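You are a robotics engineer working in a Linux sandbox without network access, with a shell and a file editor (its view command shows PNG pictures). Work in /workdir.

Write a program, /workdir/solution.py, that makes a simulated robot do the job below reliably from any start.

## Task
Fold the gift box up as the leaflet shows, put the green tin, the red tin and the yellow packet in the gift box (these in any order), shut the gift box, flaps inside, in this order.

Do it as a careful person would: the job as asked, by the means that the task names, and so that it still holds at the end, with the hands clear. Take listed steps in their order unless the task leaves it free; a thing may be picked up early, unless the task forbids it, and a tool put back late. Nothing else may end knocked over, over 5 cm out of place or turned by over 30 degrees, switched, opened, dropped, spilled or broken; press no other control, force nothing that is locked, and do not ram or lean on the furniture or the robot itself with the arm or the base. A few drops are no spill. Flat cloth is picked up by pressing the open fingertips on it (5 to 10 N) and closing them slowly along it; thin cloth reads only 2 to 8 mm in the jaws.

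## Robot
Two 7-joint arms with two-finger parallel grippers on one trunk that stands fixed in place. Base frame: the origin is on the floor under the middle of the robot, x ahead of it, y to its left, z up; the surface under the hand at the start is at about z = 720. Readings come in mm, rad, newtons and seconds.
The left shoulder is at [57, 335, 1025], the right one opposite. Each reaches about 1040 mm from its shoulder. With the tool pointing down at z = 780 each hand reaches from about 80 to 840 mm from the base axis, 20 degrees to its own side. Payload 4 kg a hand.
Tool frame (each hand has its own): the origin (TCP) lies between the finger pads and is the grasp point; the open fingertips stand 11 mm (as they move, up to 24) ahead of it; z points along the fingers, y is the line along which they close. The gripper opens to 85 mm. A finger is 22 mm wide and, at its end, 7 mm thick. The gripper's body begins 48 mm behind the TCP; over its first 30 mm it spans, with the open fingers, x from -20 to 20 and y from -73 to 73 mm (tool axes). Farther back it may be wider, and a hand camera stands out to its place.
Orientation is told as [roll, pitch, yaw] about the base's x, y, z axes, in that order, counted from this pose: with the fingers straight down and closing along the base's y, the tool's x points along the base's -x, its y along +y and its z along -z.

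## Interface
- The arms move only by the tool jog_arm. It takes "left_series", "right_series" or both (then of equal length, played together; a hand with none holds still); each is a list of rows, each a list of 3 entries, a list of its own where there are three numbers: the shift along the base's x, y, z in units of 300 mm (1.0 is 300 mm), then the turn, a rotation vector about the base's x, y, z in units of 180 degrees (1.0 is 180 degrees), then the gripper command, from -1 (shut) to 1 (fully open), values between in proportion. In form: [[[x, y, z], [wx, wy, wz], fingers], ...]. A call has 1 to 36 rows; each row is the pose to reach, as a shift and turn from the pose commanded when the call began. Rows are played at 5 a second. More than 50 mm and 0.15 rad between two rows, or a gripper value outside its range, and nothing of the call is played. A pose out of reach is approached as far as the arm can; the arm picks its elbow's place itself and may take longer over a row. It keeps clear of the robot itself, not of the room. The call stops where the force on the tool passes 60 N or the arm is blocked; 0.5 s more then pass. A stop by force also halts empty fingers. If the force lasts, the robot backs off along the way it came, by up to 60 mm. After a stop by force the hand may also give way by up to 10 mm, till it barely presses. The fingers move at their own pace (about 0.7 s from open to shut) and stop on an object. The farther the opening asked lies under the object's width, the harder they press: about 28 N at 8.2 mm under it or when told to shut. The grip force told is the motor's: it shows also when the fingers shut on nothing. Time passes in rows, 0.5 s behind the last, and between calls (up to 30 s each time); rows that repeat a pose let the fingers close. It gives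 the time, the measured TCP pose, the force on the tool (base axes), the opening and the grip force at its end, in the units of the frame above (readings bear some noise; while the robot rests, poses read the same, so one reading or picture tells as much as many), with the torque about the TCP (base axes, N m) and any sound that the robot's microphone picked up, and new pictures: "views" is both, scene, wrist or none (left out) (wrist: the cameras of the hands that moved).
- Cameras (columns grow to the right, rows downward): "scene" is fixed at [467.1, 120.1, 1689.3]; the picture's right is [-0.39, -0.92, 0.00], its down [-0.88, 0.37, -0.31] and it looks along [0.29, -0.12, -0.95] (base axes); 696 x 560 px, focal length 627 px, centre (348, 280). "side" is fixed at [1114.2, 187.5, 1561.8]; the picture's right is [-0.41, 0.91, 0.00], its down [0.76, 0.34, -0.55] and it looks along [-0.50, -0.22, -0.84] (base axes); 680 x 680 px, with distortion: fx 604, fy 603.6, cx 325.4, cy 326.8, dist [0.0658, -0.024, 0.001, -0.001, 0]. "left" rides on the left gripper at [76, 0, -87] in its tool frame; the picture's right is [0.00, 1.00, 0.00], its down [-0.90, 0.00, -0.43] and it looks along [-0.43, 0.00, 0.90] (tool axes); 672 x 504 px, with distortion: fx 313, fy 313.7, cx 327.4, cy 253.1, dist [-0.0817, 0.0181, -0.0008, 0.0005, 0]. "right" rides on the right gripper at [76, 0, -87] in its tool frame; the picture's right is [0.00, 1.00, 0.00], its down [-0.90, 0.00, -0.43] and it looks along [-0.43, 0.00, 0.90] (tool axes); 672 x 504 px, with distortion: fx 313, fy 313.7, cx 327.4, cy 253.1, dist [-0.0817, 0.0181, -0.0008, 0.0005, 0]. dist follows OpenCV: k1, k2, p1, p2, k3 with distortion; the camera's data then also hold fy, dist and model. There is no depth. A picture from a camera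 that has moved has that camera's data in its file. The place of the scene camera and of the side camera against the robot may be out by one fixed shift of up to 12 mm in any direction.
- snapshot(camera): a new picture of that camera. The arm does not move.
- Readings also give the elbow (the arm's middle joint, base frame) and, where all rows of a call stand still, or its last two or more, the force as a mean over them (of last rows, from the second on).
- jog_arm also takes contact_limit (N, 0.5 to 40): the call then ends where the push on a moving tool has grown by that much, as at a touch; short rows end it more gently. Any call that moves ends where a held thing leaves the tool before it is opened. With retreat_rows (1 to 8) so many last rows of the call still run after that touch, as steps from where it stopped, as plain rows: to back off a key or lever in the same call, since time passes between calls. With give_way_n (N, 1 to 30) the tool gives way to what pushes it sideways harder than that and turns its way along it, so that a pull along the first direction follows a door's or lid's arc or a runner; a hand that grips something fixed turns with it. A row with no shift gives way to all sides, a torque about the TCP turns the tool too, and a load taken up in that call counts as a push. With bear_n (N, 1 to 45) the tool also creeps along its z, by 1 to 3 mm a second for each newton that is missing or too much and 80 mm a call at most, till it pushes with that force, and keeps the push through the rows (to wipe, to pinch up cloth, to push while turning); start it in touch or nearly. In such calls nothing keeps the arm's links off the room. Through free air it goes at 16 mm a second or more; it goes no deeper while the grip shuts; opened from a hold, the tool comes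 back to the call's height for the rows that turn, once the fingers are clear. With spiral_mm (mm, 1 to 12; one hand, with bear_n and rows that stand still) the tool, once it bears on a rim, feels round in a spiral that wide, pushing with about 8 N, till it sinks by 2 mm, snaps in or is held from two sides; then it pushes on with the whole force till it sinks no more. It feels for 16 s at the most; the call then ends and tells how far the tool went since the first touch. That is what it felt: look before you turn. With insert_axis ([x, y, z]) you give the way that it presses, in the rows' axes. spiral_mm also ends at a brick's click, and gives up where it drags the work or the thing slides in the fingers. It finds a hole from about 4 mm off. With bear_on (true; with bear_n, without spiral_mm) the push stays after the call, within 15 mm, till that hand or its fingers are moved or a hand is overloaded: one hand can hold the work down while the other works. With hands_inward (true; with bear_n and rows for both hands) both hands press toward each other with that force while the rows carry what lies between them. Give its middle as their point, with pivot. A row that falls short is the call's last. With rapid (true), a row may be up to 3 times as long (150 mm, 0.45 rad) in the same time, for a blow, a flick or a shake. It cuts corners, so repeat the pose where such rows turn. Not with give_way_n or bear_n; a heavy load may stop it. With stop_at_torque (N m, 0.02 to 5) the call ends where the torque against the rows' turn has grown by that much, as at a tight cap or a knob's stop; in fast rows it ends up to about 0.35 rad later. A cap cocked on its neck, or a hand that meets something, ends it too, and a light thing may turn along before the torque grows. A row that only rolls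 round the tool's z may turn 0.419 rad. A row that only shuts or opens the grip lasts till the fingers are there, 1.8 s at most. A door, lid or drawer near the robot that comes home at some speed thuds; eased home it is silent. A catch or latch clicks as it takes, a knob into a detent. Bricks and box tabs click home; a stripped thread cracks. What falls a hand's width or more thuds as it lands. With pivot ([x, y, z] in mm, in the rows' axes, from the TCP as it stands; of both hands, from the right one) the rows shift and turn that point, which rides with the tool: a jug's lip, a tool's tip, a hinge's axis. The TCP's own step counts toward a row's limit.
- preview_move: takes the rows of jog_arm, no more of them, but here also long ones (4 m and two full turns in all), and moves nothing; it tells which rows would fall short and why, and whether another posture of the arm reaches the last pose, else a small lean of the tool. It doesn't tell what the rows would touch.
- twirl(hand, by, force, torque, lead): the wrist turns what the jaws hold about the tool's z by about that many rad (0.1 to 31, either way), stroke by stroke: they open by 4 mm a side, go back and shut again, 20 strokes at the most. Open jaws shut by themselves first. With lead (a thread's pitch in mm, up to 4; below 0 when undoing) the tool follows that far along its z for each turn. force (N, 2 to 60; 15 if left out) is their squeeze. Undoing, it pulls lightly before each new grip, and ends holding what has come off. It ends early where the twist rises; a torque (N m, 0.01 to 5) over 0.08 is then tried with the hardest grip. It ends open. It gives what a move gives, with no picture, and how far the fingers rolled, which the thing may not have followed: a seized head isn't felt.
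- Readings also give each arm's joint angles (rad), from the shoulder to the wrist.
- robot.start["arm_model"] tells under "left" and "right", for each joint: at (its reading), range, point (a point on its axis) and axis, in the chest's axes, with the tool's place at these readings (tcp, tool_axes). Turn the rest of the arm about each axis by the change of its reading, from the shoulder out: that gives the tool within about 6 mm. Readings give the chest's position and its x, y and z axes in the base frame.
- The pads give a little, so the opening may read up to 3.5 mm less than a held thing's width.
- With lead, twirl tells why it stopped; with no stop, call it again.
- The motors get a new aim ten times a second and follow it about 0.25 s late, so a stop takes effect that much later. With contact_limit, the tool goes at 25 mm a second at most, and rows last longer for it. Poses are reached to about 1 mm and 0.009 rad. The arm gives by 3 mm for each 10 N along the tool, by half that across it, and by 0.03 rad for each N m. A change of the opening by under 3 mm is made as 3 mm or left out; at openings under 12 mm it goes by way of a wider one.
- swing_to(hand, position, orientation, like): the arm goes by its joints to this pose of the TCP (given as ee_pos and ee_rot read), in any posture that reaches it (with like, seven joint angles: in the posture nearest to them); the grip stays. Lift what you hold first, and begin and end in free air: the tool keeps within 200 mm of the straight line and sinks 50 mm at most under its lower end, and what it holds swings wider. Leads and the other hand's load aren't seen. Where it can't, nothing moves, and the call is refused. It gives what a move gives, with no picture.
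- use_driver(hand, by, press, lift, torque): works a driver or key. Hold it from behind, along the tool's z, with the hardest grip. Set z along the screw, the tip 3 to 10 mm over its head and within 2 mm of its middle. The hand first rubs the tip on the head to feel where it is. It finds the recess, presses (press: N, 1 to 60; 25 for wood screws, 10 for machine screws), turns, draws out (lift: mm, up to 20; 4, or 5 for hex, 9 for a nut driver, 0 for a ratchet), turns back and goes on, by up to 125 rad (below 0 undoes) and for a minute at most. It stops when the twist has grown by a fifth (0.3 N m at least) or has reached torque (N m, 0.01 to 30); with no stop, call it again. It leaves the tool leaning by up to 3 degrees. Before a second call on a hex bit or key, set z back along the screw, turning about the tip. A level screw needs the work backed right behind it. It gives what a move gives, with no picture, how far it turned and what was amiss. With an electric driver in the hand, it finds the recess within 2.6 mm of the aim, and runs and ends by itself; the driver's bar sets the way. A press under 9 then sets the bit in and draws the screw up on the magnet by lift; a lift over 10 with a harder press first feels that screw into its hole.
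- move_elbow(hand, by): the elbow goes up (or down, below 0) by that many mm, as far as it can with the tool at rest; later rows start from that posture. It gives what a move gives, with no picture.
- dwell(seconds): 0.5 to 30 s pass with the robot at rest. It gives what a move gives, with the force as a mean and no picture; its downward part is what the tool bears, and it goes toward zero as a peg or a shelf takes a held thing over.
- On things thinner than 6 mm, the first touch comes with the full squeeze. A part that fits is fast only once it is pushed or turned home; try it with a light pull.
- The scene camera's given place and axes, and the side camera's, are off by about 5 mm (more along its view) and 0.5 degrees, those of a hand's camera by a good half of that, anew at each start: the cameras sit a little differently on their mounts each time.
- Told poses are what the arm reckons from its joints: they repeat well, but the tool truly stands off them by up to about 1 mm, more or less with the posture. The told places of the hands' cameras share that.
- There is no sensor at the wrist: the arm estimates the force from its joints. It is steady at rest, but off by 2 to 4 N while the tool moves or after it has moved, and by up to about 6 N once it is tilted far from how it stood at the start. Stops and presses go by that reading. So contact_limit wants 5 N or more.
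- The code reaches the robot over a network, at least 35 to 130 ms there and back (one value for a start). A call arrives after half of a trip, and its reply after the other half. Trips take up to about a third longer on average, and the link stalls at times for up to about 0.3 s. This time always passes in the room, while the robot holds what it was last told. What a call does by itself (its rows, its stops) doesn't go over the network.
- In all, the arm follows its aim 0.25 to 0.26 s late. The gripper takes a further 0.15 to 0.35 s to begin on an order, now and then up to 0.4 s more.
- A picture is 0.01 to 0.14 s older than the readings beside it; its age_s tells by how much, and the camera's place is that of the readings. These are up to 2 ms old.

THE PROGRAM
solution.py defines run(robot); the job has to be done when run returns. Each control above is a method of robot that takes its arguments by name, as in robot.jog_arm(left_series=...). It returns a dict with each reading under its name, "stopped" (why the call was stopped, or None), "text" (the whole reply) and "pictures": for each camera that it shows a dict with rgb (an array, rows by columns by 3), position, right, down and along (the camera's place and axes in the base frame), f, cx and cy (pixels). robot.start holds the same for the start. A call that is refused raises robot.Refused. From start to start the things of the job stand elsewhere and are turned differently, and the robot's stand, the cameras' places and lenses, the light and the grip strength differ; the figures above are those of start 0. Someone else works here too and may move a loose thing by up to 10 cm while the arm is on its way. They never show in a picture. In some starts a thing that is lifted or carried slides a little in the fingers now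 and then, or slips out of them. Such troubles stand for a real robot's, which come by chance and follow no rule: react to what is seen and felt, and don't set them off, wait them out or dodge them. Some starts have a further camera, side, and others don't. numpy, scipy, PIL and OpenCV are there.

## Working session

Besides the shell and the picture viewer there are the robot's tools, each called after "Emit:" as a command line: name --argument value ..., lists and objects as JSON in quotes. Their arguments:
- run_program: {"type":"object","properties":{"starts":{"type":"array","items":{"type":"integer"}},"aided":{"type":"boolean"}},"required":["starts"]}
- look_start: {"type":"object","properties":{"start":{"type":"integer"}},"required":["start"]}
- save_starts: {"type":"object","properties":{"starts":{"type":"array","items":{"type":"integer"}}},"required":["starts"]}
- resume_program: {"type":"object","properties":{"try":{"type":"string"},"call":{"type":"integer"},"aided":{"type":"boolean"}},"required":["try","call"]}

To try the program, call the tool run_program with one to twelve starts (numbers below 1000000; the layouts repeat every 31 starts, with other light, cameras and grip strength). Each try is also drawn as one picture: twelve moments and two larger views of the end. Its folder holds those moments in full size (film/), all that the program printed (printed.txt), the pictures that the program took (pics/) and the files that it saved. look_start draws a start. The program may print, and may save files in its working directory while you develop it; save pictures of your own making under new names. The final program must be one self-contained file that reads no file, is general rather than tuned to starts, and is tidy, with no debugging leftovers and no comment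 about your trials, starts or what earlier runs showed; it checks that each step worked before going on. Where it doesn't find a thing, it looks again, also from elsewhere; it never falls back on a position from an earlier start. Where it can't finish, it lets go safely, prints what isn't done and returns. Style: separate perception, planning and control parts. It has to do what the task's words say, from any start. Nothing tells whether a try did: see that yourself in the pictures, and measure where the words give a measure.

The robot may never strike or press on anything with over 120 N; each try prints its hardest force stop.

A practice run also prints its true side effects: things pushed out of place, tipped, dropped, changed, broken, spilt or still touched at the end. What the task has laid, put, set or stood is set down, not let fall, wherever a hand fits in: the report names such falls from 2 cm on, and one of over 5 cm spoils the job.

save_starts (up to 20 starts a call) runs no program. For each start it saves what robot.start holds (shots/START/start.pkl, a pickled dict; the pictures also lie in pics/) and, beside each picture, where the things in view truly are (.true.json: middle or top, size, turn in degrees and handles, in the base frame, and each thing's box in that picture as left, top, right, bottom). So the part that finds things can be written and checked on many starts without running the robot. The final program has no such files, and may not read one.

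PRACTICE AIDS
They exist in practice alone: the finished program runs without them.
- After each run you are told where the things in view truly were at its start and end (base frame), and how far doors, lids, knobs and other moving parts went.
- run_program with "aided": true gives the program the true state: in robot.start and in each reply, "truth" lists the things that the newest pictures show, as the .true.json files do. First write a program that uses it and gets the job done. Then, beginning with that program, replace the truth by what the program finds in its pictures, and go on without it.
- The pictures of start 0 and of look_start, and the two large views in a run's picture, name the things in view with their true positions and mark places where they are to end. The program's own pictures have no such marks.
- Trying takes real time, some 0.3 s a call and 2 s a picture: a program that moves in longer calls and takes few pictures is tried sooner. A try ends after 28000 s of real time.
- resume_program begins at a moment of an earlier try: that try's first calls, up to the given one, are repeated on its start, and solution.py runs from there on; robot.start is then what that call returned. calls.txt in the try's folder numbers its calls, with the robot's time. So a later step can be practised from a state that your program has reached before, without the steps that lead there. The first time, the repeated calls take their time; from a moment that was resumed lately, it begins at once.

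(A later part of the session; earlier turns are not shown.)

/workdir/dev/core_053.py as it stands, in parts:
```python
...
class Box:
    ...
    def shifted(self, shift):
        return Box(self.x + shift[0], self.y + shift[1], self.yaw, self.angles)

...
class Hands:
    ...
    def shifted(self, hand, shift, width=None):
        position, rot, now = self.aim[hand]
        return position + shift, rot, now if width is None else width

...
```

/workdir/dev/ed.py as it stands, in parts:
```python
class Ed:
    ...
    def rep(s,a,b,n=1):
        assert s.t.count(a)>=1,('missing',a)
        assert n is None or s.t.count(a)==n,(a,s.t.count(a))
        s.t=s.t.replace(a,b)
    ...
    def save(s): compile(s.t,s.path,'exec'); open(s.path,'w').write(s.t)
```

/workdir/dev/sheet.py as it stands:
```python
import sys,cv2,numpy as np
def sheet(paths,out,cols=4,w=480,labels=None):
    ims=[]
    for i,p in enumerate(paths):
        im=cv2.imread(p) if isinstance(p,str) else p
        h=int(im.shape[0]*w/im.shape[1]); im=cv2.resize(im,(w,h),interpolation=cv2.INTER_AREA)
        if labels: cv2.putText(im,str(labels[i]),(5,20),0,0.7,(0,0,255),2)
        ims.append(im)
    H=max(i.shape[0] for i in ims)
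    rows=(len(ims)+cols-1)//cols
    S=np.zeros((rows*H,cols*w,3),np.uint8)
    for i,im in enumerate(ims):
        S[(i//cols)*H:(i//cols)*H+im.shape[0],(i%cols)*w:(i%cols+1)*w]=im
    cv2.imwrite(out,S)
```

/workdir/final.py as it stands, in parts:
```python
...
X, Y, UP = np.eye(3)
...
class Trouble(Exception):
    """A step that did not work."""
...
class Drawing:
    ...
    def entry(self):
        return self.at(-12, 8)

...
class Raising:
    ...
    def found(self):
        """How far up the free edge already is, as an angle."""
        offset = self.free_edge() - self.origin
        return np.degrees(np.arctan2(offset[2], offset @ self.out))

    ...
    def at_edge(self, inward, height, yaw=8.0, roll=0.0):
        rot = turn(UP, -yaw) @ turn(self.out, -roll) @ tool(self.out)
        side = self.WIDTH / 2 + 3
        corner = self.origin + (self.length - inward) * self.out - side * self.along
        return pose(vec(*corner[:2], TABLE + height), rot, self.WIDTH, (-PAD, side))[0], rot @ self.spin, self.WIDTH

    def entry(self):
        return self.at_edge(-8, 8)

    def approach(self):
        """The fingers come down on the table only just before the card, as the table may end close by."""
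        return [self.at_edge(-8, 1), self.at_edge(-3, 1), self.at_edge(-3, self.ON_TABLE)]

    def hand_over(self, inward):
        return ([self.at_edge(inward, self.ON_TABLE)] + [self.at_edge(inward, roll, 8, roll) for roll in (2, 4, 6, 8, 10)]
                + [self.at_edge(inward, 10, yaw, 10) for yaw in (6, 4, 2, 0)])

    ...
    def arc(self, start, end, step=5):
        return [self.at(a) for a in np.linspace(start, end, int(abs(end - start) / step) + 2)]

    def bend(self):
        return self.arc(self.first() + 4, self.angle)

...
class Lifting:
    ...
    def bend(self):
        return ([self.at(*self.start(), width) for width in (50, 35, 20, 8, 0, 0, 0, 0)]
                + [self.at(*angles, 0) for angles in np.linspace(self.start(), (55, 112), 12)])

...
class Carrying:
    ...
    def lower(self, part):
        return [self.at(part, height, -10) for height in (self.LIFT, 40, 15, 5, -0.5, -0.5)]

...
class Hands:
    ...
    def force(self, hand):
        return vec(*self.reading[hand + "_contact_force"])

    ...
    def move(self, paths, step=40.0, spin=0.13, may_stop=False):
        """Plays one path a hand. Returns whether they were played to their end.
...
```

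View /workdir/dev/a.png

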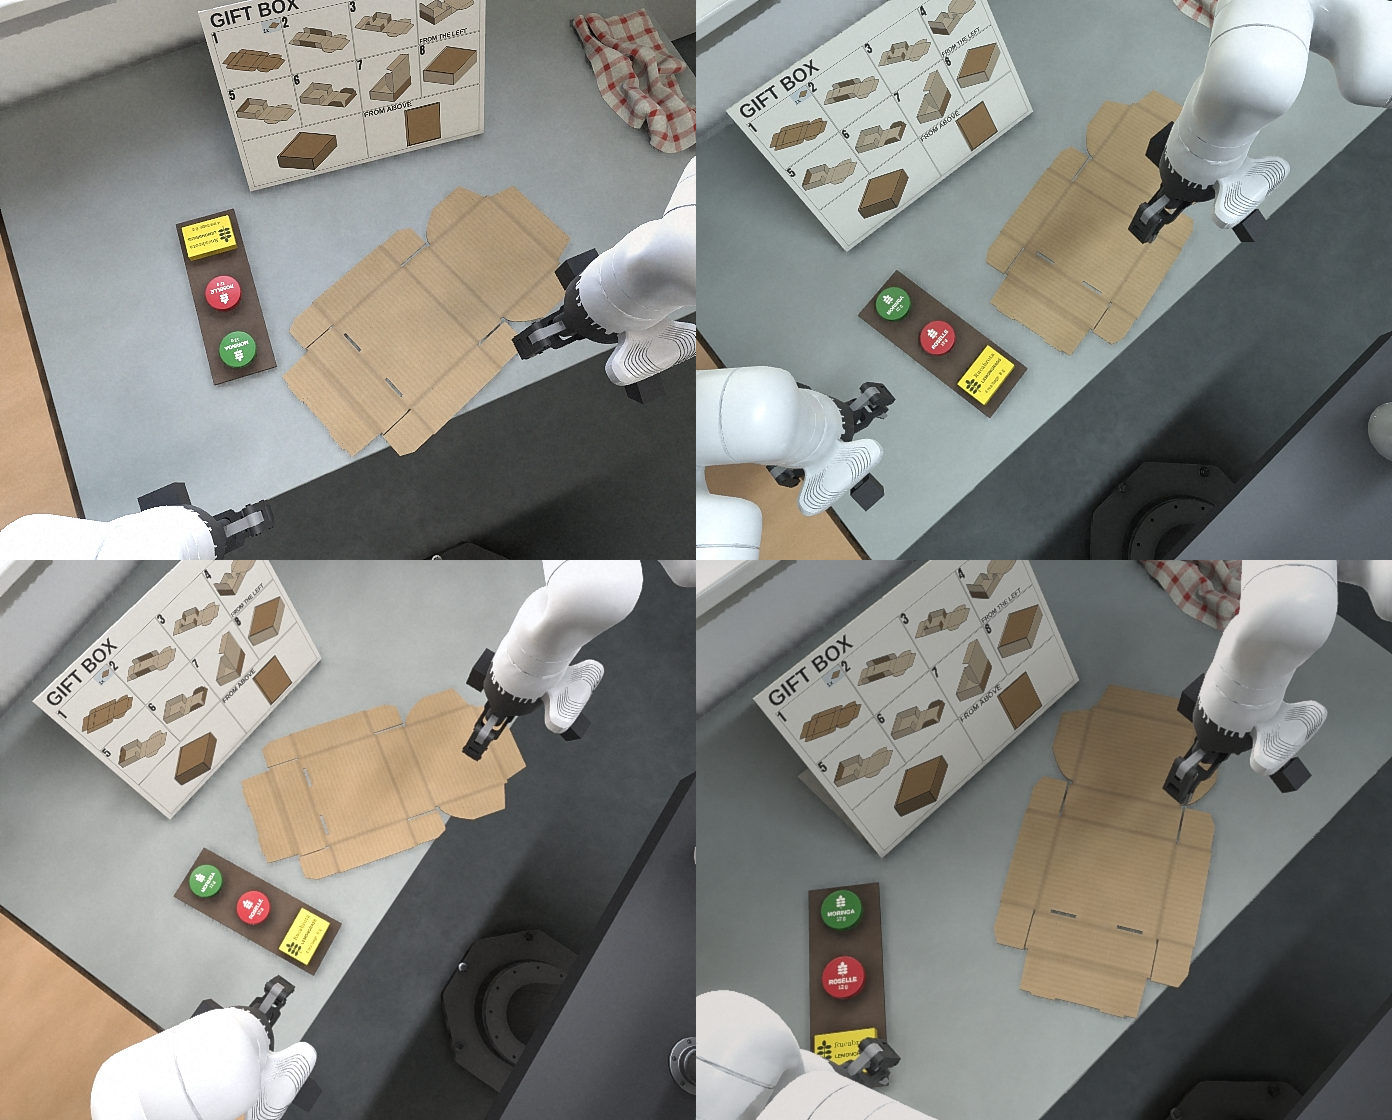

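```bash
cd /workdir; cat dev/ed.py; python - <<'E'
import sys; sys.path.insert(0,'dev')
from ed import Ed
e=Ed()
e.rep('''        """Takes a flat edge up on a finger, pushing it hard enough to keep it there. Returns the way on."""
        if plan.found() > 16:
            return plan.arc(max(plan.found() - 15, plan.first()), plan.angle)
        hands, inward = self.hands, plan.PRELOAD
        hands.move({hand: plan.approach()}, step=4)
        rest = hands.force(hand)
        hands.move({hand: [plan.at_edge(inward, plan.ON_TABLE)]}, step=4)
        inward += np.clip(0.5 * (12 - (hands.force(hand) - rest) @ plan.out), -2, 6)
        hands.move({hand: plan.hand_over(inward)})
        inward += np.clip(0.5 * (9 - (hands.force(hand) - rest) @ plan.out), 0, 4)
        shift = (plan.PRELOAD - inward) * plan.out
        return [(position + shift, *rest) for position, *rest in plan.bend()]
''','''        """Takes a flat edge up on a finger, pushing it hard enough to keep it there. Returns the way on.

        A finger that has ridden over the edge feels no push. It then comes in again, lower.
        """
        if plan.found() > 16:
            return plan.arc(max(plan.found() - 15, plan.first()), plan.angle)
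        hands = self.hands
        for sink in (0.3 * UP, 1.4 * UP, 2.4 * UP):
            hands.move({hand: shifted(plan.approach(), -sink)}, step=4)
            rest = hands.force(hand)
            hands.move({hand: shifted([plan.at_edge(plan.PRELOAD, plan.ON_TABLE)], -sink)}, step=4)
            inward = plan.PRELOAD + np.clip(0.5 * (12 - (hands.force(hand) - rest) @ plan.out), -2, 6)
            hands.move({hand: shifted(plan.hand_over(inward), -sink)})
            push = (hands.force(hand) - rest) @ plan.out
            if push > 3.5:
                inward += np.clip(0.5 * (9 - push), 0, 4)
                return shifted(plan.bend(), (plan.PRELOAD - inward) * plan.out - sink)
            hands.move({hand: plan.retreat(inward)}, step=8)
        raise Trouble("the finger rides over the edge")
''')
e.rep('''    def first(self):
        return np.degrees(np.arcsin(9.0''','''    def retreat(self, inward):
        return [self.at_edge(inward, 16, 0, 10), self.at_edge(-8, 16, 0, 10), self.entry()]

    def first(self):
        return np.degrees(np.arcsin(9.0''')
e.rep('''def stretch(hand, hand_pose):''','''def shifted(poses, shift):
    return [(position + shift, rot, width) for position, rot, width in poses]


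def stretch(hand, hand_pose):''')
e.save()
E
grep -n "shifted" final.py
```

```text
class Ed:
    def __init__(s,path='/workdir/final.py'): s.path=path; s.t=open(path).read()
    def rep(s,a,b,n=1):
        assert s.t.count(a)>=1,('missing',a)
        assert n is None or s.t.count(a)==n,(a,s.t.count(a))
        s.t=s.t.replace(a,b)
    def span(s,a,b,new):
        assert s.t.count(a)==1,(a,s.t.count(a))
        i=s.t.index(a); j=s.t.index(b,i+1) if b else len(s.t); s.t=s.t[:i]+new+s.t[j:]
    def save(s): compile(s.t,s.path,'exec'); open(s.path,'w').write(s.t)
707:def shifted(poses, shift):
1674:            hands.move({hand: shifted(plan.approach(), -sink)}, step=4)
1676:            hands.move({hand: shifted([plan.at_edge(plan.PRELOAD, plan.ON_TABLE)], -sink)}, step=4)
1678:            hands.move({hand: shifted(plan.hand_over(inward), -sink)})
1682:                return shifted(plan.bend(), (plan.PRELOAD - inward) * plan.out - sink)
```

```bash
cd /workdir; python - <<'E'
import sys; sys.path.insert(0,'dev')
from ed import Ed
e=Ed()
e.rep("    except Trouble as trouble:\n        print(f\"Stopped","    except Exception as trouble:\n        print(f\"Stopped")
e.save()
E
head -20 dev/shut_test.py; cat dev/rec.py | head -50; grep '^#' runs/056_start24/log.txt | cut -c1-150 | tail -32; tail -50 runs/056_start24/calls.txt | cut -c1-100 | head -20
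```

```text
import sys; sys.path.insert(0,'/workdir/dev')
from harness import *
def run(robot):
    spy=Spy(robot,363); hands=Hands(spy); f=Folder(hands,lambda: spy.box())
    show=lambda tag: spy.show(str(tag),hands)
    try:
        box=spy.box(); box.angles['back']=36
        S=Shutting(box,0)
        touch=S.on_wall()
        hands.hover('left',touch)
        hands.move({'left':[raised(touch,70),raised(touch,8)]})
        hands.press('left',raised(touch,-12),20,hands.force('left')); show('held')
        entry=S.under(33,125,12,70)
        hands.hover('right',entry)
        hands.move({'right':[entry]+[S.under(b,np.interp(b,(40,90),(125,70)),np.interp(b,(50,90),(12,50))) for b in range(35,91,5)]},spin=0.08); show('up')
        hands.move({'right':[S.astride(a) for a in range(10,31,5)]},spin=0.08); show(30)
        hands.move({'right':[S.astride(a) for a in (35,40,45,50,50)]},spin=0.08); show(50)
        now=(*hands.measured('left'),0); th=box.angles['flap']
        hands.move({'left':[raised(now,2),(now[0]-20*now[1][:,2],*now[1:]),(now[0]-85*now[1][:,2],*now[1:]),S.on_flap(48,th,35),S.on_flap(48,th,5)]}); show('at flap')
        for a,t in ((50,70),(54,85),(59,100),(63,114),(68,116),(73,116),(78,116)):
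import sys,glob,pickle,os,functools; sys.path.insert(0,'/workdir'); sys.path.insert(0,'/workdir/dev')
import numpy as np, cv2; cv2.setNumThreads(1)
from final import *
from harness import NAMES,SH
from sheet import sheet
np.set_printoptions(suppress=True,precision=1)
def tb(t):
    b=t.get('gift box')
    return b and Box(b['centre'][0],b['centre'][1],b['yaw'],{v:t['gift box '+k]['now'] for k,v in NAMES.items() if 'gift box '+k in t})
class Rec:
    def __init__(s,run):
        s.run=run if '/' in run else 'runs/'+run.replace('_','_start'); S=pickle.load(open(s.run+'/record.pkl','rb')); s.L=S['looks']; s.E=S['events']
        s.files=sorted((f for f in glob.glob(s.run+'/pics/*.png') if not os.path.basename(f).startswith('000_')),key=lambda f:int(os.path.basename(f).split('_')[0]))
    def views(s,e,cams=None):
        out=[]
        for i in e['looks']:
            L=s.L[i]; a=arm_balls(L['reading'])
            for c,p in L['pics'].items():
                if cams and c not in cams: continue
                f=s.files[p['ordinal']-1]; assert f.endswith(c+'.png'),(f,c)
                rgb=cv2.imread(f)[...,::-1].copy(); v=View(c,dict(p,rgb=rgb),e['errors'][c],a); v.raw=rgb; v.file=f; out.append(v)
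        return out
    def truth(s,e): return s.L[e['looks'][-1]]['truth']
    def titem(s,e,n=None):
        n=n or e['name']; t=s.truth(e).get(n); return t and Item(n,vec(*t['centre'][:2],t['foot_top_z'][0]),t['yaw'])
def draw(v,box,reach=7):
    im=cv2.cvtColor((np.clip(v.light-3,0,2.5)*70).astype(np.uint8),cv2.COLOR_GRAY2BGR).astype(np.float32)
    im[...,2]+=v.card*80; im[...,0]+=(1-v.free)*70; im=np.clip(im,0,255).astype(np.uint8)
    F=Figure(box)
    if v.faces(F.points):
        o=Outline(F,v,reach); px=v.project(F.points[o.index]+o.face*F.normals[o.index]); good=o.found.copy(); good[o.found]=abs(o.misses(F))<3.5
        for p in v.project(F.points[F.in_sight(F.points,v.position)]): cv2.circle(im,tuple(np.round(p).astype(int)),0,(255,255,255),-1)
        for p,f in zip(px,good): cv2.circle(im,tuple(np.round(p).astype(int)),1,(0,255,0) if f else (255,0,255),-1)
    return im
def cut(v,im,pts,k=0.7,size=300):
    p=v.project(pts); m=(p.min(0)+p.max(0))/2; r=int(min(np.ptp(p,axis=0).max()*k,400))
    return cv2.resize(cv2.getRectSubPix(np.ascontiguousarray(im),(2*r,2*r),tuple(map(float,m))),(size,size))
def showitem(R,i,k=1.6):
    e=R.E[i]; T=R.titem(e) or Item(e['name'],Box(*e['after']).floor(0,0),0); ims=[]
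    for v in R.views(e):
        if not v.faces(solid_of(T)): continue
        c=colour_of(v,e['name']); g=cv2.cvtColor((np.clip(v.light-3,0,2.5)*70).astype(np.uint8),cv2.COLOR_GRAY2BGR); g[...,2]=np.maximum(g[...,2],c*255)
        ims.append(np.vstack([cut(v,v.raw[...,::-1],solid_of(T),k),cut(v,g,solid_of(T),k)]))
    return ims
def showbox(R,i,size=420):
    e=R.E[i]; b=Box(*e['after']); P=Figure(b).points
    return [np.vstack([cut(v,v.raw[...,::-1],P,.6,size),cut(v,draw(v,b),P,.6,size)]) for v in R.views(e) if v.faces(P)]
if __name__=='__main__':
    ims=[]
    for a in sys.argv[1:]:
# READ e61 [519] raise the lid True 487,-106,180 back=38
# TRY put the green tin in 1 [519]
# ITEM e62 green tin [538.  61. 726.] [ -52. -167.]
# ITEM e63 green tin [539.  61. 726.] [ -52. -167.]
# GLANCE e64 True 487,-106,180
# READ e65 [539] put the green tin in True 487,-106,180 
# ITEM e66 green tin [ 481. -110.  723.] [6. 3.]
# TRY put the green tin in 2 [539]
# ITEM e67 green tin [ 481. -110.  723.] [6. 3.]
# ITEM e68 green tin [ 482. -109.  723.] [5. 3.]
# READ e69 [555] put the green tin in True 487,-106,180 
# ITEM e70 green tin [ 532. -147.  723.] [-44.  41.]
# TRY put the red tin in 1 [555]
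# ITEM e71 red tin [632.  71. 726.] [-145. -177.]
# ITEM e72 red tin [633.  70. 726.] [-146. -176.]
# GLANCE e73 True 487,-106,180
# READ e74 [575] put the red tin in True 487,-106,180 
# ITEM e75 red tin [ 482. -109.  723.] [6. 3.]
# TRY put the red tin in 2 [575]
# ITEM e76 red tin [ 482. -109.  723.] [6. 3.]
# ITEM e77 red tin [ 482. -109.  723.] [5. 3.]
# READ e78 [591] put the red tin in True 487,-106,180 
# ITEM e79 red tin [531. -83. 723.] [-44. -23.]
# TRY put the yellow packet in 1 [591]
# ITEM e80 yellow packet [732.  80. 726.] [-245. -186.]
# ITEM e81 yellow packet [732.  80. 726.] [-245. -186.]
# GLANCE e82 True 487,-106,180
# READ e83 [612] put the yellow packet in True 487,-106,180 
# ITEM e84 yellow packet [ 456. -110.  723.] [32.  4.]
# TRY shut the lid 1 [612]
# GLANCE e85 True 487,-106,180
# READ e86 [643] shut the lid True 486,-106,180 back=88 lid=86
596 1592.0 s snapshot
597 1593.5 s jog_arm
598 1595.3 s jog_arm
599 1598.3 s jog_arm
600 1603.3 s jog_arm
601 1603.4 s snapshot
602 1603.6 s snapshot
603 1606.3 s jog_arm
604 1608.3 s jog_arm
605 1609.5 s jog_arm
606 1614.8 s jog_arm
607 1615.8 s jog_arm
608 1618.0 s jog_arm
609 1618.8 s jog_arm
610 1618.8 s snapshot
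611 1619.0 s snapshot
612 1619.1 s snapshot
613 1622.1 s jog_arm
614 1635.6 s swing_to
615 1635.7 s snapshot
```

```bash
cd /workdir; cp final.py solution.py
```

```text
(no output)
```

Emit:
run_program --starts '[124,125,132,136,140,141,146,148,150,152]'

```text
start 124: the program ran to its end; ended at 1320 s after 620 calls; force stops 0; side effects: none; picture: runs/057_start124/film.png
truly, at the start (base frame, mm): gift box middle [633.0, -45.0, 721.0], turned -161.0 degrees; green tin middle [710.0, 205.0, 735.0], turned 84.0 degrees; gift box inside top [634.0, -47.0, 723.0], turned -161.0 degrees; red tin middle [805.0, 196.0, 735.0], turned 84.0 degrees; yellow packet middle [904.0, 185.0, 735.0], turned 84.0 degrees; gift box right side middle [526.0, -83.0, 721.0], turned to -0.0 degrees (shut 90.0, open 0.0); gift box right back ear middle [560.0, -179.0, 721.0], turned to 0.0 degrees (shut 90.0, open 0.0); gift box back wall middle [667.0, -143.0, 721.0], turned to -0.0 degrees (shut 90.0, open 0.0); gift box right front ear middle [493.0, 14.0, 721.0], turned to -0.0 degrees (shut 90.0, open 0.0); gift box right lid wing middle [604.0, -272.0, 721.0], turned to 0.0 degrees (shut 90.0, open 0.0); gift box front wall middle [599.0, 52.0, 721.0], turned to -0.0 degrees (shut 90.0, open 0.0); gift box lid middle [700.0, -235.0, 721.0], turned to 0.0 degrees (shut 90.0, open 0.0); gift box wall top middle [589.0, 80.0, 721.0], turned to -0.0 degrees (shut 90.0, open 0.0); gift box inner wall middle [580.0, 108.0, 721.0], turned to -0.0 degrees (shut 90.0, open 0.0); gift box left side middle [740.0, -8.0, 721.0], turned to -0.0 degrees (shut 90.0, open 0.0); gift box left back ear middle [774.0, -105.0, 721.0], turned to 0.0 degrees (shut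 90.0, open 0.0)
truly, at the end (base frame, mm): gift box middle [584.0, -67.0, 721.0], turned -179.0 degrees
truly, parts that move: gift box right side turns from 90 (shut) to 0 (open) degrees: -0 at the start, -0 to 150.6 on the way, 90.2 at the end; gift box right back ear turns from 90 (shut) to 0 (open) degrees: 0 at the start, -43.8 to 150.9 on the way, 89.5 at the end; gift box back wall turns from 90 (shut) to 0 (open) degrees: -0 at the start, -0.6 to 90.5 on the way, 87.7 at the end; gift box right front ear turns from 90 (shut) to 0 (open) degrees: -0 at the start, -43.9 to 148.7 on the way, 89.6 at the end; gift box right lid wing turns from 90 (shut) to 0 (open) degrees: 0 at the start, -0.8 to 155.3 on the way, 92.5 at the end; gift box front wall turns from 90 (shut) to 0 (open) degrees: -0 at the start, -0 to 90.5 on the way, 89.5 at the end; gift box lid turns from 90 (shut) to 0 (open) degrees: 0 at the start, -0.4 to 92.8 on the way, 92.8 at the end; gift box wall top turns from 90 (shut) to 0 (open) degrees: -0 at the start, -0 to 116 on the way, 94.1 at the end

start 125: the program ran to its end; ended at 1326 s after 593 calls; force stops 0; side effects: none; picture: runs/057_start125/film.png
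truly, at the start (base frame, mm): gift box middle [611.0, -228.0, 721.0], turned -167.0 degrees; green tin middle [767.0, 274.0, 735.0], turned -20.0 degrees; gift box inside top [612.0, -229.0, 723.0], turned -167.0 degrees; red tin middle [735.0, 185.0, 735.0], turned -20.0 degrees; yellow packet middle [702.0, 90.0, 735.0], turned -20.0 degrees; gift box right side middle [501.0, -253.0, 721.0], turned to -0.0 degrees (shut 90.0, open 0.0); gift box right front ear middle [478.0, -153.0, 721.0], turned to -0.0 degrees (shut 90.0, open 0.0); gift box front wall middle [588.0, -127.0, 721.0], turned to -0.0 degrees (shut 90.0, open 0.0); gift box wall top middle [581.0, -98.0, 721.0], turned to -0.0 degrees (shut 90.0, open 0.0); gift box right back ear middle [524.0, -353.0, 721.0], turned to 0.0 degrees (shut 90.0, open 0.0); gift box back wall middle [635.0, -328.0, 721.0], turned to -0.0 degrees (shut 90.0, open 0.0); gift box inner wall middle [574.0, -69.0, 721.0], turned to -0.0 degrees (shut 90.0, open 0.0); gift box left side middle [721.0, -202.0, 721.0], turned to -0.0 degrees (shut 90.0, open 0.0); gift box left front ear middle [698.0, -102.0, 721.0], turned to -0.0 degrees (shut 90.0, open 0.0); gift box left back ear middle [744.0, -302.0, 721.0], turned to 0.0 degrees (shut 90.0, open 0.0); gift box lid middle [657.0, -424.0, 721.0], turned to 0.0 degrees (shut 90.0, open 0.0)
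truly, at the end (base frame, mm): gift box middle [536.0, -68.0, 721.0], turned 180.0 degrees; gift box right front ear middle [479.0, 5.0, 748.0], turned to 89.6 degrees (shut 90.0, open 0.0); gift box wall top middle [537.0, 5.0, 774.0], turned to 91.9 degrees (shut 90.0, open 0.0); gift box front wall middle [537.0, 9.0, 748.0], turned to 89.5 degrees (shut 90.0, open 0.0)
truly, parts that move: gift box right side turns from 90 (shut) to 0 (open) degrees: -0 at the start, -0 to 149.7 on the way, 89.7 at the end; gift box right front ear turns from 90 (shut) to 0 (open) degrees: -0 at the start, -40.4 to 148.7 on the way, 89.6 at the end; gift box front wall turns from 90 (shut) to 0 (open) degrees: -0 at the start, -0 to 90.5 on the way, 89.5 at the end; gift box wall top turns from 90 (shut) to 0 (open) degrees: -0 at the start, -0 to 110.4 on the way, 91.9 at the end; gift box right back ear turns from 90 (shut) to 0 (open) degrees: 0 at the start, -40.4 to 150.7 on the way, 89.5 at the end; gift box back wall turns from 90 (shut) to 0 (open) degrees: -0 at the start, -0.6 to 90.5 on the way, 87.7 at the end; gift box inner wall turns from 90 (shut) to 0 (open) degrees: -0 at the start, -0.1 to 108.8 on the way, 87.3 at the end; gift box left side turns from 90 (shut) to 0 (open) degrees: -0 at the start, -0 to 146.6 on the way, 89.5 at the end

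start 132: the program ran to its end; ended at 1322 s after 593 calls; force stops 0; side effects: none; picture: runs/057_start132/film.png
truly, at the start (base frame, mm): gift box middle [500.0, -244.0, 721.0], turned -179.0 degrees; green tin middle [465.0, 134.0, 735.0], turned 63.0 degrees; gift box inside top [500.0, -246.0, 723.0], turned -179.0 degrees; red tin middle [550.0, 91.0, 735.0], turned 63.0 degrees; yellow packet middle [639.0, 45.0, 735.0], turned 63.0 degrees; narrow parts board middle [554.0, 89.0, 723.0], turned 63.0 degrees; gift box right side middle [387.0, -245.0, 721.0], turned to -0.0 degrees (shut 90.0, open 0.0); gift box front wall middle [499.0, -141.0, 721.0], turned to -0.0 degrees (shut 90.0, open 0.0); gift box back wall middle [501.0, -347.0, 721.0], turned to -0.0 degrees (shut 90.0, open 0.0); gift box left side middle [614.0, -243.0, 721.0], turned to -0.0 degrees (shut 90.0, open 0.0); gift box wall top middle [499.0, -111.0, 721.0], turned to -0.0 degrees (shut 90.0, open 0.0); gift box right front ear middle [386.0, -143.0, 721.0], turned to -0.0 degrees (shut 90.0, open 0.0); gift box right back ear middle [388.0, -348.0, 721.0], turned to 0.0 degrees (shut 90.0, open 0.0); gift box inner wall middle [499.0, -82.0, 721.0], turned to 0.0 degrees (shut 90.0, open 0.0); gift box left front ear middle [613.0, -141.0, 721.0], turned to -0.0 degrees (shut 90.0, open 0.0); gift box left back ear middle [614.0, -346.0, 721.0], turned to 0.0 degrees (shut 90.0, open 0.0)
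truly, at the end (base frame, mm): gift box middle [489.0, -120.0, 721.0], turned -179.0 degrees; narrow parts board middle [554.0, 89.0, 723.0], turned 63.0 degrees; gift box right back ear middle [433.0, -195.0, 748.0], turned to 89.5 degrees (shut 90.0, open 0.0); gift box back wall middle [490.0, -198.0, 748.0], turned to 87.7 degrees (shut 90.0, open 0.0)
truly, parts that move: gift box right side turns from 90 (shut) to 0 (open) degrees: -0 at the start, -0 to 147.6 on the way, 89.6 at the end; gift box front wall turns from 90 (shut) to 0 (open) degrees: -0 at the start, -0 to 90.4 on the way, 89.5 at the end; gift box back wall turns from 90 (shut) to 0 (open) degrees: -0 at the start, -0.6 to 90.5 on the way, 87.7 at the end; gift box left side turns from 90 (shut) to 0 (open) degrees: -0 at the start, -0 to 148.8 on the way, 89.6 at the end; gift box wall top turns from 90 (shut) to 0 (open) degrees: -0 at the start, -0 to 115 on the way, 93.1 at the end; gift box right front ear turns from 90 (shut) to 0 (open) degrees: -0 at the start, -31.1 to 150.6 on the way, 89.6 at the end; gift box right back ear turns from 90 (shut) to 0 (open) degrees: 0 at the start, -31 to 149.3 on the way, 89.5 at the end; gift box inner wall turns from 90 (shut) to 0 (open) degrees: 0 at the start, -0.1 to 108.4 on the way, 86.1 at the end

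start 136: the program ran to its end; ended at 1428 s after 611 calls; force stops 0; side effects: none; picture: runs/057_start136/film.png
truly, at the start (base frame, mm): gift box middle [593.0, -228.0, 721.0], turned 165.0 degrees; green tin middle [837.0, 119.0, 735.0], turned -83.0 degrees; gift box inside top [592.0, -229.0, 723.0], turned 165.0 degrees; red tin middle [743.0, 108.0, 735.0], turned -83.0 degrees; yellow packet middle [644.0, 95.0, 735.0], turned -83.0 degrees; gift box right back ear middle [457.0, -298.0, 721.0], turned to 0.0 degrees (shut 90.0, open 0.0); gift box right side middle [483.0, -199.0, 721.0], turned to -0.0 degrees (shut 90.0, open 0.0); gift box right lid wing middle [442.0, -400.0, 721.0], turned to 0.0 degrees (shut 90.0, open 0.0); gift box back wall middle [567.0, -328.0, 721.0], turned to -0.0 degrees (shut 90.0, open 0.0); gift box lid middle [542.0, -422.0, 721.0], turned to -0.0 degrees (shut 90.0, open 0.0); narrow parts board middle [738.0, 107.0, 723.0], turned -83.0 degrees; gift box right front ear middle [509.0, -100.0, 721.0], turned to -0.0 degrees (shut 90.0, open 0.0); gift box left back ear middle [676.0, -355.0, 721.0], turned to 0.0 degrees (shut 90.0, open 0.0); gift box lid flap middle [518.0, -513.0, 721.0], turned to 0.0 degrees (shut 90.0, open 0.0); gift box front wall middle [619.0, -128.0, 721.0], turned to -0.0 degrees (shut 90.0, open 0.0); gift box inner wall middle [634.0, -70.0, 721.0], turned to -0.0 degrees (shut 90.0, open 0.0)
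truly, at the end (base frame, mm): gift box middle [533.0, -68.0, 721.0], turned 180.0 degrees; gift box wall top middle [533.0, 5.0, 774.0], turned to 93.6 degrees (shut 90.0, open 0.0); gift box front wall middle [533.0, 9.0, 748.0], turned to 89.5 degrees (shut 90.0, open 0.0)
truly, parts that move: gift box right back ear turns from 90 (shut) to 0 (open) degrees: 0 at the start, -45.2 to 150.3 on the way, 89.5 at the end; gift box right side turns from 90 (shut) to 0 (open) degrees: -0 at the start, -0 to 150.9 on the way, 89.8 at the end; gift box right lid wing turns from 90 (shut) to 0 (open) degrees: 0 at the start, -0.3 to 162.5 on the way, 96.6 at the end; gift box back wall turns from 90 (shut) to 0 (open) degrees: -0 at the start, -0.7 to 90.5 on the way, 87.7 at the end; gift box lid turns from 90 (shut) to 0 (open) degrees: -0 at the start, -0.4 to 93.1 on the way, 93.1 at the end; gift box right front ear turns from 90 (shut) to 0 (open) degrees: -0 at the start, -45.2 to 149.8 on the way, 89.6 at the end; gift box left back ear turns from 90 (shut) to 0 (open) degrees: 0 at the start, -27.9 to 149 on the way, 89.5 at the end; gift box lid flap turns from 90 (shut) to 0 (open) degrees: 0 at the start, 0 to 109.7 on the way, 86.7 at the end
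While trying to put the green tin in: the green tin is not in the fingers

start 140: the program ran to its end; ended at 1350 s after 597 calls; force stops 0; side effects: none; picture: runs/057_start140/film.png
truly, at the start (base frame, mm): gift box middle [638.0, -196.0, 721.0], turned 157.0 degrees; green tin middle [792.0, 76.0, 735.0], turned -126.0 degrees; gift box inside top [637.0, -197.0, 723.0], turned 157.0 degrees; red tin middle [715.0, 132.0, 735.0], turned -126.0 degrees; yellow packet middle [634.0, 191.0, 735.0], turned -126.0 degrees; gift box right back ear middle [494.0, -246.0, 721.0], turned to 0.0 degrees (shut 90.0, open 0.0); gift box right side middle [533.0, -152.0, 721.0], turned to -0.0 degrees (shut 90.0, open 0.0); gift box back wall middle [597.0, -291.0, 721.0], turned to -0.0 degrees (shut 90.0, open 0.0); gift box right lid wing middle [464.0, -344.0, 721.0], turned to 0.0 degrees (shut 90.0, open 0.0); gift box right front ear middle [573.0, -57.0, 721.0], turned to -0.0 degrees (shut 90.0, open 0.0); gift box lid middle [559.0, -381.0, 721.0], turned to 0.0 degrees (shut 90.0, open 0.0); gift box front wall middle [678.0, -101.0, 721.0], turned to -0.0 degrees (shut 90.0, open 0.0); gift box wall top middle [689.0, -73.0, 721.0], turned to -0.0 degrees (shut 90.0, open 0.0); gift box left back ear middle [702.0, -334.0, 721.0], turned to 0.0 degrees (shut 90.0, open 0.0); gift box left side middle [742.0, -240.0, 721.0], turned to -0.0 degrees (shut 90.0, open 0.0); gift box inner wall middle [701.0, -46.0, 721.0], turned to -0.0 degrees (shut 90.0, open 0.0)
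truly, at the end (base frame, mm): gift box middle [534.0, -93.0, 721.0], turned 180.0 degrees
truly, parts that move: gift box right back ear turns from 90 (shut) to 0 (open) degrees: 0 at the start, -43 to 150.4 on the way, 89.5 at the end; gift box right side turns from 90 (shut) to 0 (open) degrees: -0 at the start, -0 to 150.4 on the way, 90 at the end; gift box back wall turns from 90 (shut) to 0 (open) degrees: -0 at the start, -1.2 to 90.5 on the way, 87.7 at the end; gift box right lid wing turns from 90 (shut) to 0 (open) degrees: 0 at the start, -0.1 to 164.9 on the way, 98.2 at the end; gift box right front ear turns from 90 (shut) to 0 (open) degrees: -0 at the start, -43 to 149.5 on the way, 89.6 at the end; gift box lid turns from 90 (shut) to 0 (open) degrees: 0 at the start, -0.4 to 93 on the way, 93 at the end; gift box front wall turns from 90 (shut) to 0 (open) degrees: -0 at the start, -0 to 90.5 on the way, 89.5 at the end; gift box wall top turns from 90 (shut) to 0 (open) degrees: -0 at the start, -0 to 113.5 on the way, 93.3 at the end

start 141: the program ran to its end; ended at 1311 s after 593 calls; force stops 0; side effects: none; picture: runs/057_start141/film.png
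truly, at the start (base frame, mm): gift box middle [641.0, -48.0, 721.0], turned 149.0 degrees; green tin middle [718.0, 246.0, 735.0], turned -81.0 degrees; gift box inside top [640.0, -50.0, 723.0], turned 149.0 degrees; red tin middle [624.0, 232.0, 735.0], turned -81.0 degrees; yellow packet middle [525.0, 217.0, 735.0], turned -81.0 degrees; narrow parts board middle [619.0, 231.0, 723.0], turned -81.0 degrees; gift box right back ear middle [491.0, -78.0, 721.0], turned to 0.0 degrees (shut 90.0, open 0.0); gift box right lid wing middle [448.0, -171.0, 721.0], turned to 0.0 degrees (shut 90.0, open 0.0); gift box right side middle [544.0, 10.0, 721.0], turned to -0.0 degrees (shut 90.0, open 0.0); gift box back wall middle [588.0, -137.0, 721.0], turned to -0.0 degrees (shut 90.0, open 0.0); gift box right front ear middle [597.0, 98.0, 721.0], turned to -0.0 degrees (shut 90.0, open 0.0); gift box lid middle [537.0, -221.0, 721.0], turned to -0.0 degrees (shut 90.0, open 0.0); gift box lid flap middle [489.0, -301.0, 721.0], turned to 0.0 degrees (shut 90.0, open 0.0); gift box inner wall middle [725.0, 91.0, 721.0], turned to -0.0 degrees (shut 90.0, open 0.0); gift box wall top middle [709.0, 66.0, 721.0], turned to -0.0 degrees (shut 90.0, open 0.0); gift box left lid wing middle [623.0, -276.0, 721.0], turned to 0.0 degrees (shut 90.0, open 0.0)
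truly, at the end (base frame, mm): gift box middle [532.0, -68.0, 721.0], turned -179.0 degrees; narrow parts board middle [619.0, 231.0, 723.0], turned -81.0 degrees; gift box wall top middle [531.0, 6.0, 774.0], turned to 93.5 degrees (shut 90.0, open 0.0); gift box front wall middle [531.0, 9.0, 748.0], turned to 89.5 degrees (shut 90.0, open 0.0)
truly, parts that move: gift box right back ear turns from 90 (shut) to 0 (open) degrees: 0 at the start, -32.3 to 150.2 on the way, 89.5 at the end; gift box right lid wing turns from 90 (shut) to 0 (open) degrees: 0 at the start, -0.6 to 165.1 on the way, 98.4 at the end; gift box right side turns from 90 (shut) to 0 (open) degrees: -0 at the start, -0 to 147.8 on the way, 89.6 at the end; gift box back wall turns from 90 (shut) to 0 (open) degrees: -0 at the start, -0.7 to 90.5 on the way, 87.7 at the end; gift box right front ear turns from 90 (shut) to 0 (open) degrees: -0 at the start, -32.3 to 149 on the way, 89.6 at the end; gift box lid turns from 90 (shut) to 0 (open) degrees: -0 at the start, -0.3 to 93.1 on the way, 93.1 at the end; gift box lid flap turns from 90 (shut) to 0 (open) degrees: 0 at the start, 0 to 109.3 on the way, 86.7 at the end; gift box inner wall turns from 90 (shut) to 0 (open) degrees: -0 at the start, -0.1 to 108.6 on the way, 85.8 at the end

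start 146: the program ran to its end; ended at 1370 s after 614 calls; force stops 0; side effects: none; picture: runs/057_start146/film.png
truly, at the start (base frame, mm): gift box middle [664.0, -268.0, 721.0], turned 163.0 degrees; green tin middle [795.0, 41.0, 735.0], turned -88.0 degrees; gift box inside top [663.0, -270.0, 723.0], turned 163.0 degrees; red tin middle [700.0, 38.0, 735.0], turned -88.0 degrees; yellow packet middle [600.0, 35.0, 735.0], turned -88.0 degrees; gift box right side middle [556.0, -236.0, 721.0], turned to -0.0 degrees (shut 90.0, open 0.0); gift box right back ear middle [526.0, -334.0, 721.0], turned to 0.0 degrees (shut 90.0, open 0.0); gift box back wall middle [634.0, -367.0, 721.0], turned to -0.0 degrees (shut 90.0, open 0.0); gift box right front ear middle [586.0, -137.0, 721.0], turned to -0.0 degrees (shut 90.0, open 0.0); gift box right lid wing middle [507.0, -434.0, 721.0], turned to 0.0 degrees (shut 90.0, open 0.0); gift box front wall middle [694.0, -169.0, 721.0], turned to -0.0 degrees (shut 90.0, open 0.0); gift box lid middle [606.0, -461.0, 721.0], turned to 0.0 degrees (shut 90.0, open 0.0); gift box wall top middle [703.0, -141.0, 721.0], turned to -0.0 degrees (shut 90.0, open 0.0); gift box left side middle [772.0, -301.0, 721.0], turned to -0.0 degrees (shut 90.0, open 0.0); gift box left back ear middle [742.0, -399.0, 721.0], turned to 0.0 degrees (shut 90.0, open 0.0); gift box inner wall middle [711.0, -113.0, 721.0], turned to -0.0 degrees (shut 90.0, open 0.0)
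truly, at the end (base frame, mm): gift box middle [586.0, -130.0, 721.0], turned -179.0 degrees
truly, parts that move: gift box right side turns from 90 (shut) to 0 (open) degrees: -0 at the start, -0.1 to 147 on the way, 89.4 at the end; gift box right back ear turns from 90 (shut) to 0 (open) degrees: 0 at the start, -28.4 to 149.8 on the way, 89.5 at the end; gift box back wall turns from 90 (shut) to 0 (open) degrees: -0 at the start, -0.8 to 90.5 on the way, 87.7 at the end; gift box right front ear turns from 90 (shut) to 0 (open) degrees: -0 at the start, -28.5 to 151.6 on the way, 89.6 at the end; gift box right lid wing turns from 90 (shut) to 0 (open) degrees: 0 at the start, -0.4 to 156 on the way, 92.8 at the end; gift box front wall turns from 90 (shut) to 0 (open) degrees: -0 at the start, -0 to 90.5 on the way, 89.5 at the end; gift box lid turns from 90 (shut) to 0 (open) degrees: 0 at the start, -0.3 to 93.1 on the way, 93.1 at the end; gift box wall top turns from 90 (shut) to 0 (open) degrees: -0 at the start, -0 to 113.2 on the way, 90.9 at the end

start 148: the program ran to its end; ended at 1376 s after 589 calls; force stops 0; side effects: none; picture: runs/057_start148/film.png
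truly, at the start (base frame, mm): gift box middle [555.0, -235.0, 721.0], turned 152.0 degrees; green tin middle [538.0, 61.0, 735.0], turned 96.0 degrees; gift box inside top [554.0, -237.0, 723.0], turned 152.0 degrees; red tin middle [633.0, 72.0, 735.0], turned 96.0 degrees; yellow packet middle [732.0, 83.0, 735.0], turned 96.0 degrees; narrow parts board middle [638.0, 72.0, 723.0], turned 96.0 degrees; gift box back wall middle [505.0, -326.0, 721.0], turned to -0.0 degrees (shut 90.0, open 0.0); gift box right back ear middle [406.0, -272.0, 721.0], turned to 0.0 degrees (shut 90.0, open 0.0); gift box right side middle [455.0, -182.0, 721.0], turned to -0.0 degrees (shut 90.0, open 0.0); gift box right lid wing middle [367.0, -367.0, 721.0], turned to 0.0 degrees (shut 90.0, open 0.0); gift box lid middle [459.0, -412.0, 721.0], turned to -0.0 degrees (shut 90.0, open 0.0); gift box right front ear middle [504.0, -91.0, 721.0], turned to -0.0 degrees (shut 90.0, open 0.0); gift box front wall middle [604.0, -145.0, 721.0], turned to -0.0 degrees (shut 90.0, open 0.0); gift box left back ear middle [605.0, -379.0, 721.0], turned to 0.0 degrees (shut 90.0, open 0.0); gift box left side middle [654.0, -289.0, 721.0], turned to -0.0 degrees (shut 90.0, open 0.0); gift box wall top middle [618.0, -118.0, 721.0], turned to -0.0 degrees (shut 90.0, open 0.0)
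truly, at the end (base frame, mm): gift box middle [487.0, -101.0, 721.0], turned -179.0 degrees
truly, parts that move: gift box back wall turns from 90 (shut) to 0 (open) degrees: -0 at the start, -0.5 to 90.5 on the way, 87.7 at the end; gift box right back ear turns from 90 (shut) to 0 (open) degrees: 0 at the start, -40.4 to 150.6 on the way, 89.5 at the end; gift box right side turns from 90 (shut) to 0 (open) degrees: -0 at the start, -0 to 149.7 on the way, 89.7 at the end; gift box right lid wing turns from 90 (shut) to 0 (open) degrees: 0 at the start, -0.7 to 165.2 on the way, 98.3 at the end; gift box lid turns from 90 (shut) to 0 (open) degrees: -0 at the start, -0.5 to 93.3 on the way, 93.3 at the end; gift box right front ear turns from 90 (shut) to 0 (open) degrees: -0 at the start, -40.4 to 149.8 on the way, 89.6 at the end; gift box front wall turns from 90 (shut) to 0 (open) degrees: -0 at the start, -0 to 90.5 on the way, 89.5 at the end; gift box left back ear turns from 90 (shut) to 0 (open) degrees: 0 at the start, -35.5 to 149.4 on the way, 89.5 at the end

start 150: the program ran to its end; ended at 1314 s after 593 calls; force stops 0; side effects: none; picture: runs/057_start150/film.png
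truly, at the start (base frame, mm): gift box middle [486.0, -70.0, 721.0], turned 175.0 degrees; green tin middle [678.0, 298.0, 735.0], turned -55.0 degrees; gift box inside top [486.0, -72.0, 723.0], turned 175.0 degrees; red tin middle [600.0, 244.0, 735.0], turned -55.0 degrees; yellow packet middle [518.0, 187.0, 735.0], turned -55.0 degrees; gift box right side middle [374.0, -60.0, 721.0], turned to -0.0 degrees (shut 90.0, open 0.0); gift box right front ear middle [383.0, 42.0, 721.0], turned to -0.0 degrees (shut 90.0, open 0.0); gift box right back ear middle [365.0, -162.0, 721.0], turned to 0.0 degrees (shut 90.0, open 0.0); narrow parts board middle [596.0, 241.0, 723.0], turned -55.0 degrees; gift box front wall middle [496.0, 32.0, 721.0], turned to -0.0 degrees (shut 90.0, open 0.0); gift box back wall middle [477.0, -173.0, 721.0], turned to -0.0 degrees (shut 90.0, open 0.0); gift box wall top middle [499.0, 62.0, 721.0], turned to -0.0 degrees (shut 90.0, open 0.0); gift box inner wall middle [501.0, 91.0, 721.0], turned to -0.0 degrees (shut 90.0, open 0.0); gift box right lid wing middle [366.0, -265.0, 721.0], turned to 0.0 degrees (shut 90.0, open 0.0); gift box left side middle [599.0, -81.0, 721.0], turned to -0.0 degrees (shut 90.0, open 0.0); gift box left front ear middle [608.0, 21.0, 721.0], turned to -0.0 degrees (shut 90.0, open 0.0)
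truly, at the end (base frame, mm): gift box middle [487.0, -68.0, 721.0], turned -179.0 degrees; narrow parts board middle [596.0, 241.0, 723.0], turned -55.0 degrees; gift box wall top middle [485.0, 5.0, 774.0], turned to 94.5 degrees (shut 90.0, open 0.0); gift box front wall middle [485.0, 9.0, 748.0], turned to 89.5 degrees (shut 90.0, open 0.0); gift box inner wall middle [485.0, 1.0, 748.0], turned to 84.7 degrees (shut 90.0, open 0.0); gift box lid flap middle [485.0, -3.0, 750.0], turned to 86.7 degrees (shut 90.0, open 0.0); tea towel middle [747.0, -629.0, 734.0], its own corners [[623.0, -591.0, 721.0], [610.0, -713.0, 721.0], [886.0, -726.0, 721.0], [900.0, -583.0, 721.0]], 44% lying open
truly, parts that move: gift box right side turns from 90 (shut) to 0 (open) degrees: -0 at the start, -0 to 150.2 on the way, 89.9 at the end; gift box right front ear turns from 90 (shut) to 0 (open) degrees: -0 at the start, -42.5 to 149.8 on the way, 89.6 at the end; gift box right back ear turns from 90 (shut) to 0 (open) degrees: 0 at the start, -42.4 to 149.9 on the way, 89.5 at the end; gift box front wall turns from 90 (shut) to 0 (open) degrees: -0 at the start, -0 to 90.5 on the way, 89.5 at the end; gift box back wall turns from 90 (shut) to 0 (open) degrees: -0 at the start, -0.6 to 90.5 on the way, 87.7 at the end; gift box wall top turns from 90 (shut) to 0 (open) degrees: -0 at the start, -0 to 114.9 on the way, 94.5 at the end; gift box inner wall turns from 90 (shut) to 0 (open) degrees: -0 at the start, -0.1 to 109.1 on the way, 84.7 at the end; gift box right lid wing turns from 90 (shut) to 0 (open) degrees: 0 at the start, 0 to 164.2 on the way, 97.7 at the end

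start 152: the program ran to its end; ended at 1302 s after 606 calls; force stops 0; side effects: none; picture: runs/057_start152/film.png
truly, at the start (base frame, mm): gift box middle [648.0, -274.0, 721.0], turned -178.0 degrees; green tin middle [549.0, 144.0, 735.0], turned 86.0 degrees; gift box inside top [648.0, -275.0, 723.0], turned -178.0 degrees; red tin middle [644.0, 137.0, 735.0], turned 86.0 degrees; yellow packet middle [744.0, 130.0, 735.0], turned 86.0 degrees; narrow parts board middle [649.0, 137.0, 723.0], turned 86.0 degrees; gift box right side middle [535.0, -278.0, 721.0], turned to -0.0 degrees (shut 90.0, open 0.0); gift box right front ear middle [531.0, -175.0, 721.0], turned to -0.0 degrees (shut 90.0, open 0.0); gift box right back ear middle [538.0, -380.0, 721.0], turned to 0.0 degrees (shut 90.0, open 0.0); gift box front wall middle [644.0, -170.0, 721.0], turned to -0.0 degrees (shut 90.0, open 0.0); gift box wall top middle [643.0, -141.0, 721.0], turned to -0.0 degrees (shut 90.0, open 0.0); gift box inner wall middle [642.0, -111.0, 721.0], turned to 0.0 degrees (shut 90.0, open 0.0); gift box back wall middle [651.0, -377.0, 721.0], turned to -0.0 degrees (shut 90.0, open 0.0); gift box right lid wing middle [553.0, -482.0, 721.0], turned to 0.0 degrees (shut 90.0, open 0.0); gift box left side middle [761.0, -270.0, 721.0], turned to -0.0 degrees (shut 90.0, open 0.0); gift box left front ear middle [757.0, -167.0, 721.0], turned to -0.0 degrees (shut 90.0, open 0.0)
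truly, at the end (base frame, mm): gift box middle [533.0, -65.0, 721.0], turned 180.0 degrees; narrow parts board middle [649.0, 137.0, 723.0], turned 86.0 degrees; gift box wall top middle [533.0, 8.0, 774.0], turned to 93.0 degrees (shut 90.0, open 0.0); gift box front wall middle [533.0, 11.0, 748.0], turned to 89.5 degrees (shut 90.0, open 0.0)
truly, parts that move: gift box right side turns from 90 (shut) to 0 (open) degrees: -0 at the start, -0.7 to 149.2 on the way, 89.9 at the end; gift box right front ear turns from 90 (shut) to 0 (open) degrees: -0 at the start, -38.3 to 149.4 on the way, 89.6 at the end; gift box right back ear turns from 90 (shut) to 0 (open) degrees: 0 at the start, -38.2 to 151.8 on the way, 89.5 at the end; gift box front wall turns from 90 (shut) to 0 (open) degrees: -0 at the start, -0 to 90.5 on the way, 89.5 at the end; gift box wall top turns from 90 (shut) to 0 (open) degrees: -0 at the start, -0 to 114.4 on the way, 93 at the end; gift box inner wall turns from 90 (shut) to 0 (open) degrees: 0 at the start, -0.1 to 108.3 on the way, 86.2 at the end; gift box back wall turns from 90 (shut) to 0 (open) degrees: -0 at the start, -0.8 to 90.5 on the way, 87.7 at the end; gift box right lid wing turns from 90 (shut) to 0 (open) degrees: 0 at the start, -0.5 to 165.2 on the way, 98.4 at the end
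```

```bash
cd /workdir; cat > dev/ends.py <<'E'
"""Sheet of each try: the box before shutting and at the end (program's own wrist pictures)."""
import sys,glob,os,json,cv2,numpy as np
tiles=[]
for d in sorted(glob.glob(f'/workdir/runs/{sys.argv[1]}_start*')):
    fs=sorted((f for f in glob.glob(d+'/pics/*_left.png') if not os.path.basename(f).startswith('000')),key=lambda f:int(os.path.basename(f).split('_')[0]))
    col=[]
    for f in (fs[-3],fs[-1]):
        im=cv2.imread(f); col.append(cv2.resize(im,(320,240)))
    t=np.vstack(col); cv2.putText(t,d.split('start')[-1],(4,20),0,.7,(0,0,255),2); tiles.append(t)
n=5
while len(tiles)%n: tiles.append(np.zeros_like(tiles[0]))
cv2.imwrite('/workdir/dev/a.png',np.vstack([np.hstack(tiles[i:i+n]) for i in range(0,len(tiles),n)]))
E
python dev/ends.py 057; ls runs/057_start136/pics | grep png | tail -75 | tr '\n' ' '; cat runs/057_start136/printed.txt
```

```text
455_right.png 456_left.png 457_side.png 463_scene.png 464_right.png 465_side.png 477_scene.png 478_right.png 479_left.png 480_side.png 483_scene.png 484_right.png 485_left.png 486_side.png 496_scene.png 497_right.png 498_left.png 499_side.png 502_scene.png 503_right.png 504_left.png 505_side.png 510_scene.png 511_right.png 512_side.png 519_scene.png 520_right.png 521_left.png 522_side.png 525_scene.png 526_right.png 527_left.png 528_side.png 537_scene.png 538_right.png 539_left.png 540_side.png 543_scene.png 544_right.png 545_left.png 546_side.png 551_scene.png 552_right.png 553_side.png 560_scene.png 561_right.png 562_left.png 563_side.png 566_scene.png 567_right.png 568_left.png 569_side.png 578_scene.png 579_right.png 580_left.png 581_side.png 584_scene.png 585_right.png 586_left.png 587_side.png 592_scene.png 593_right.png 594_side.png 601_scene.png 602_right.png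 603_left.png 604_side.png 607_scene.png 608_right.png 609_left.png 610_side.png 634_scene.png 635_right.png 636_left.png 637_side.png While trying to put the green tin in: the green tin is not in the fingers
```

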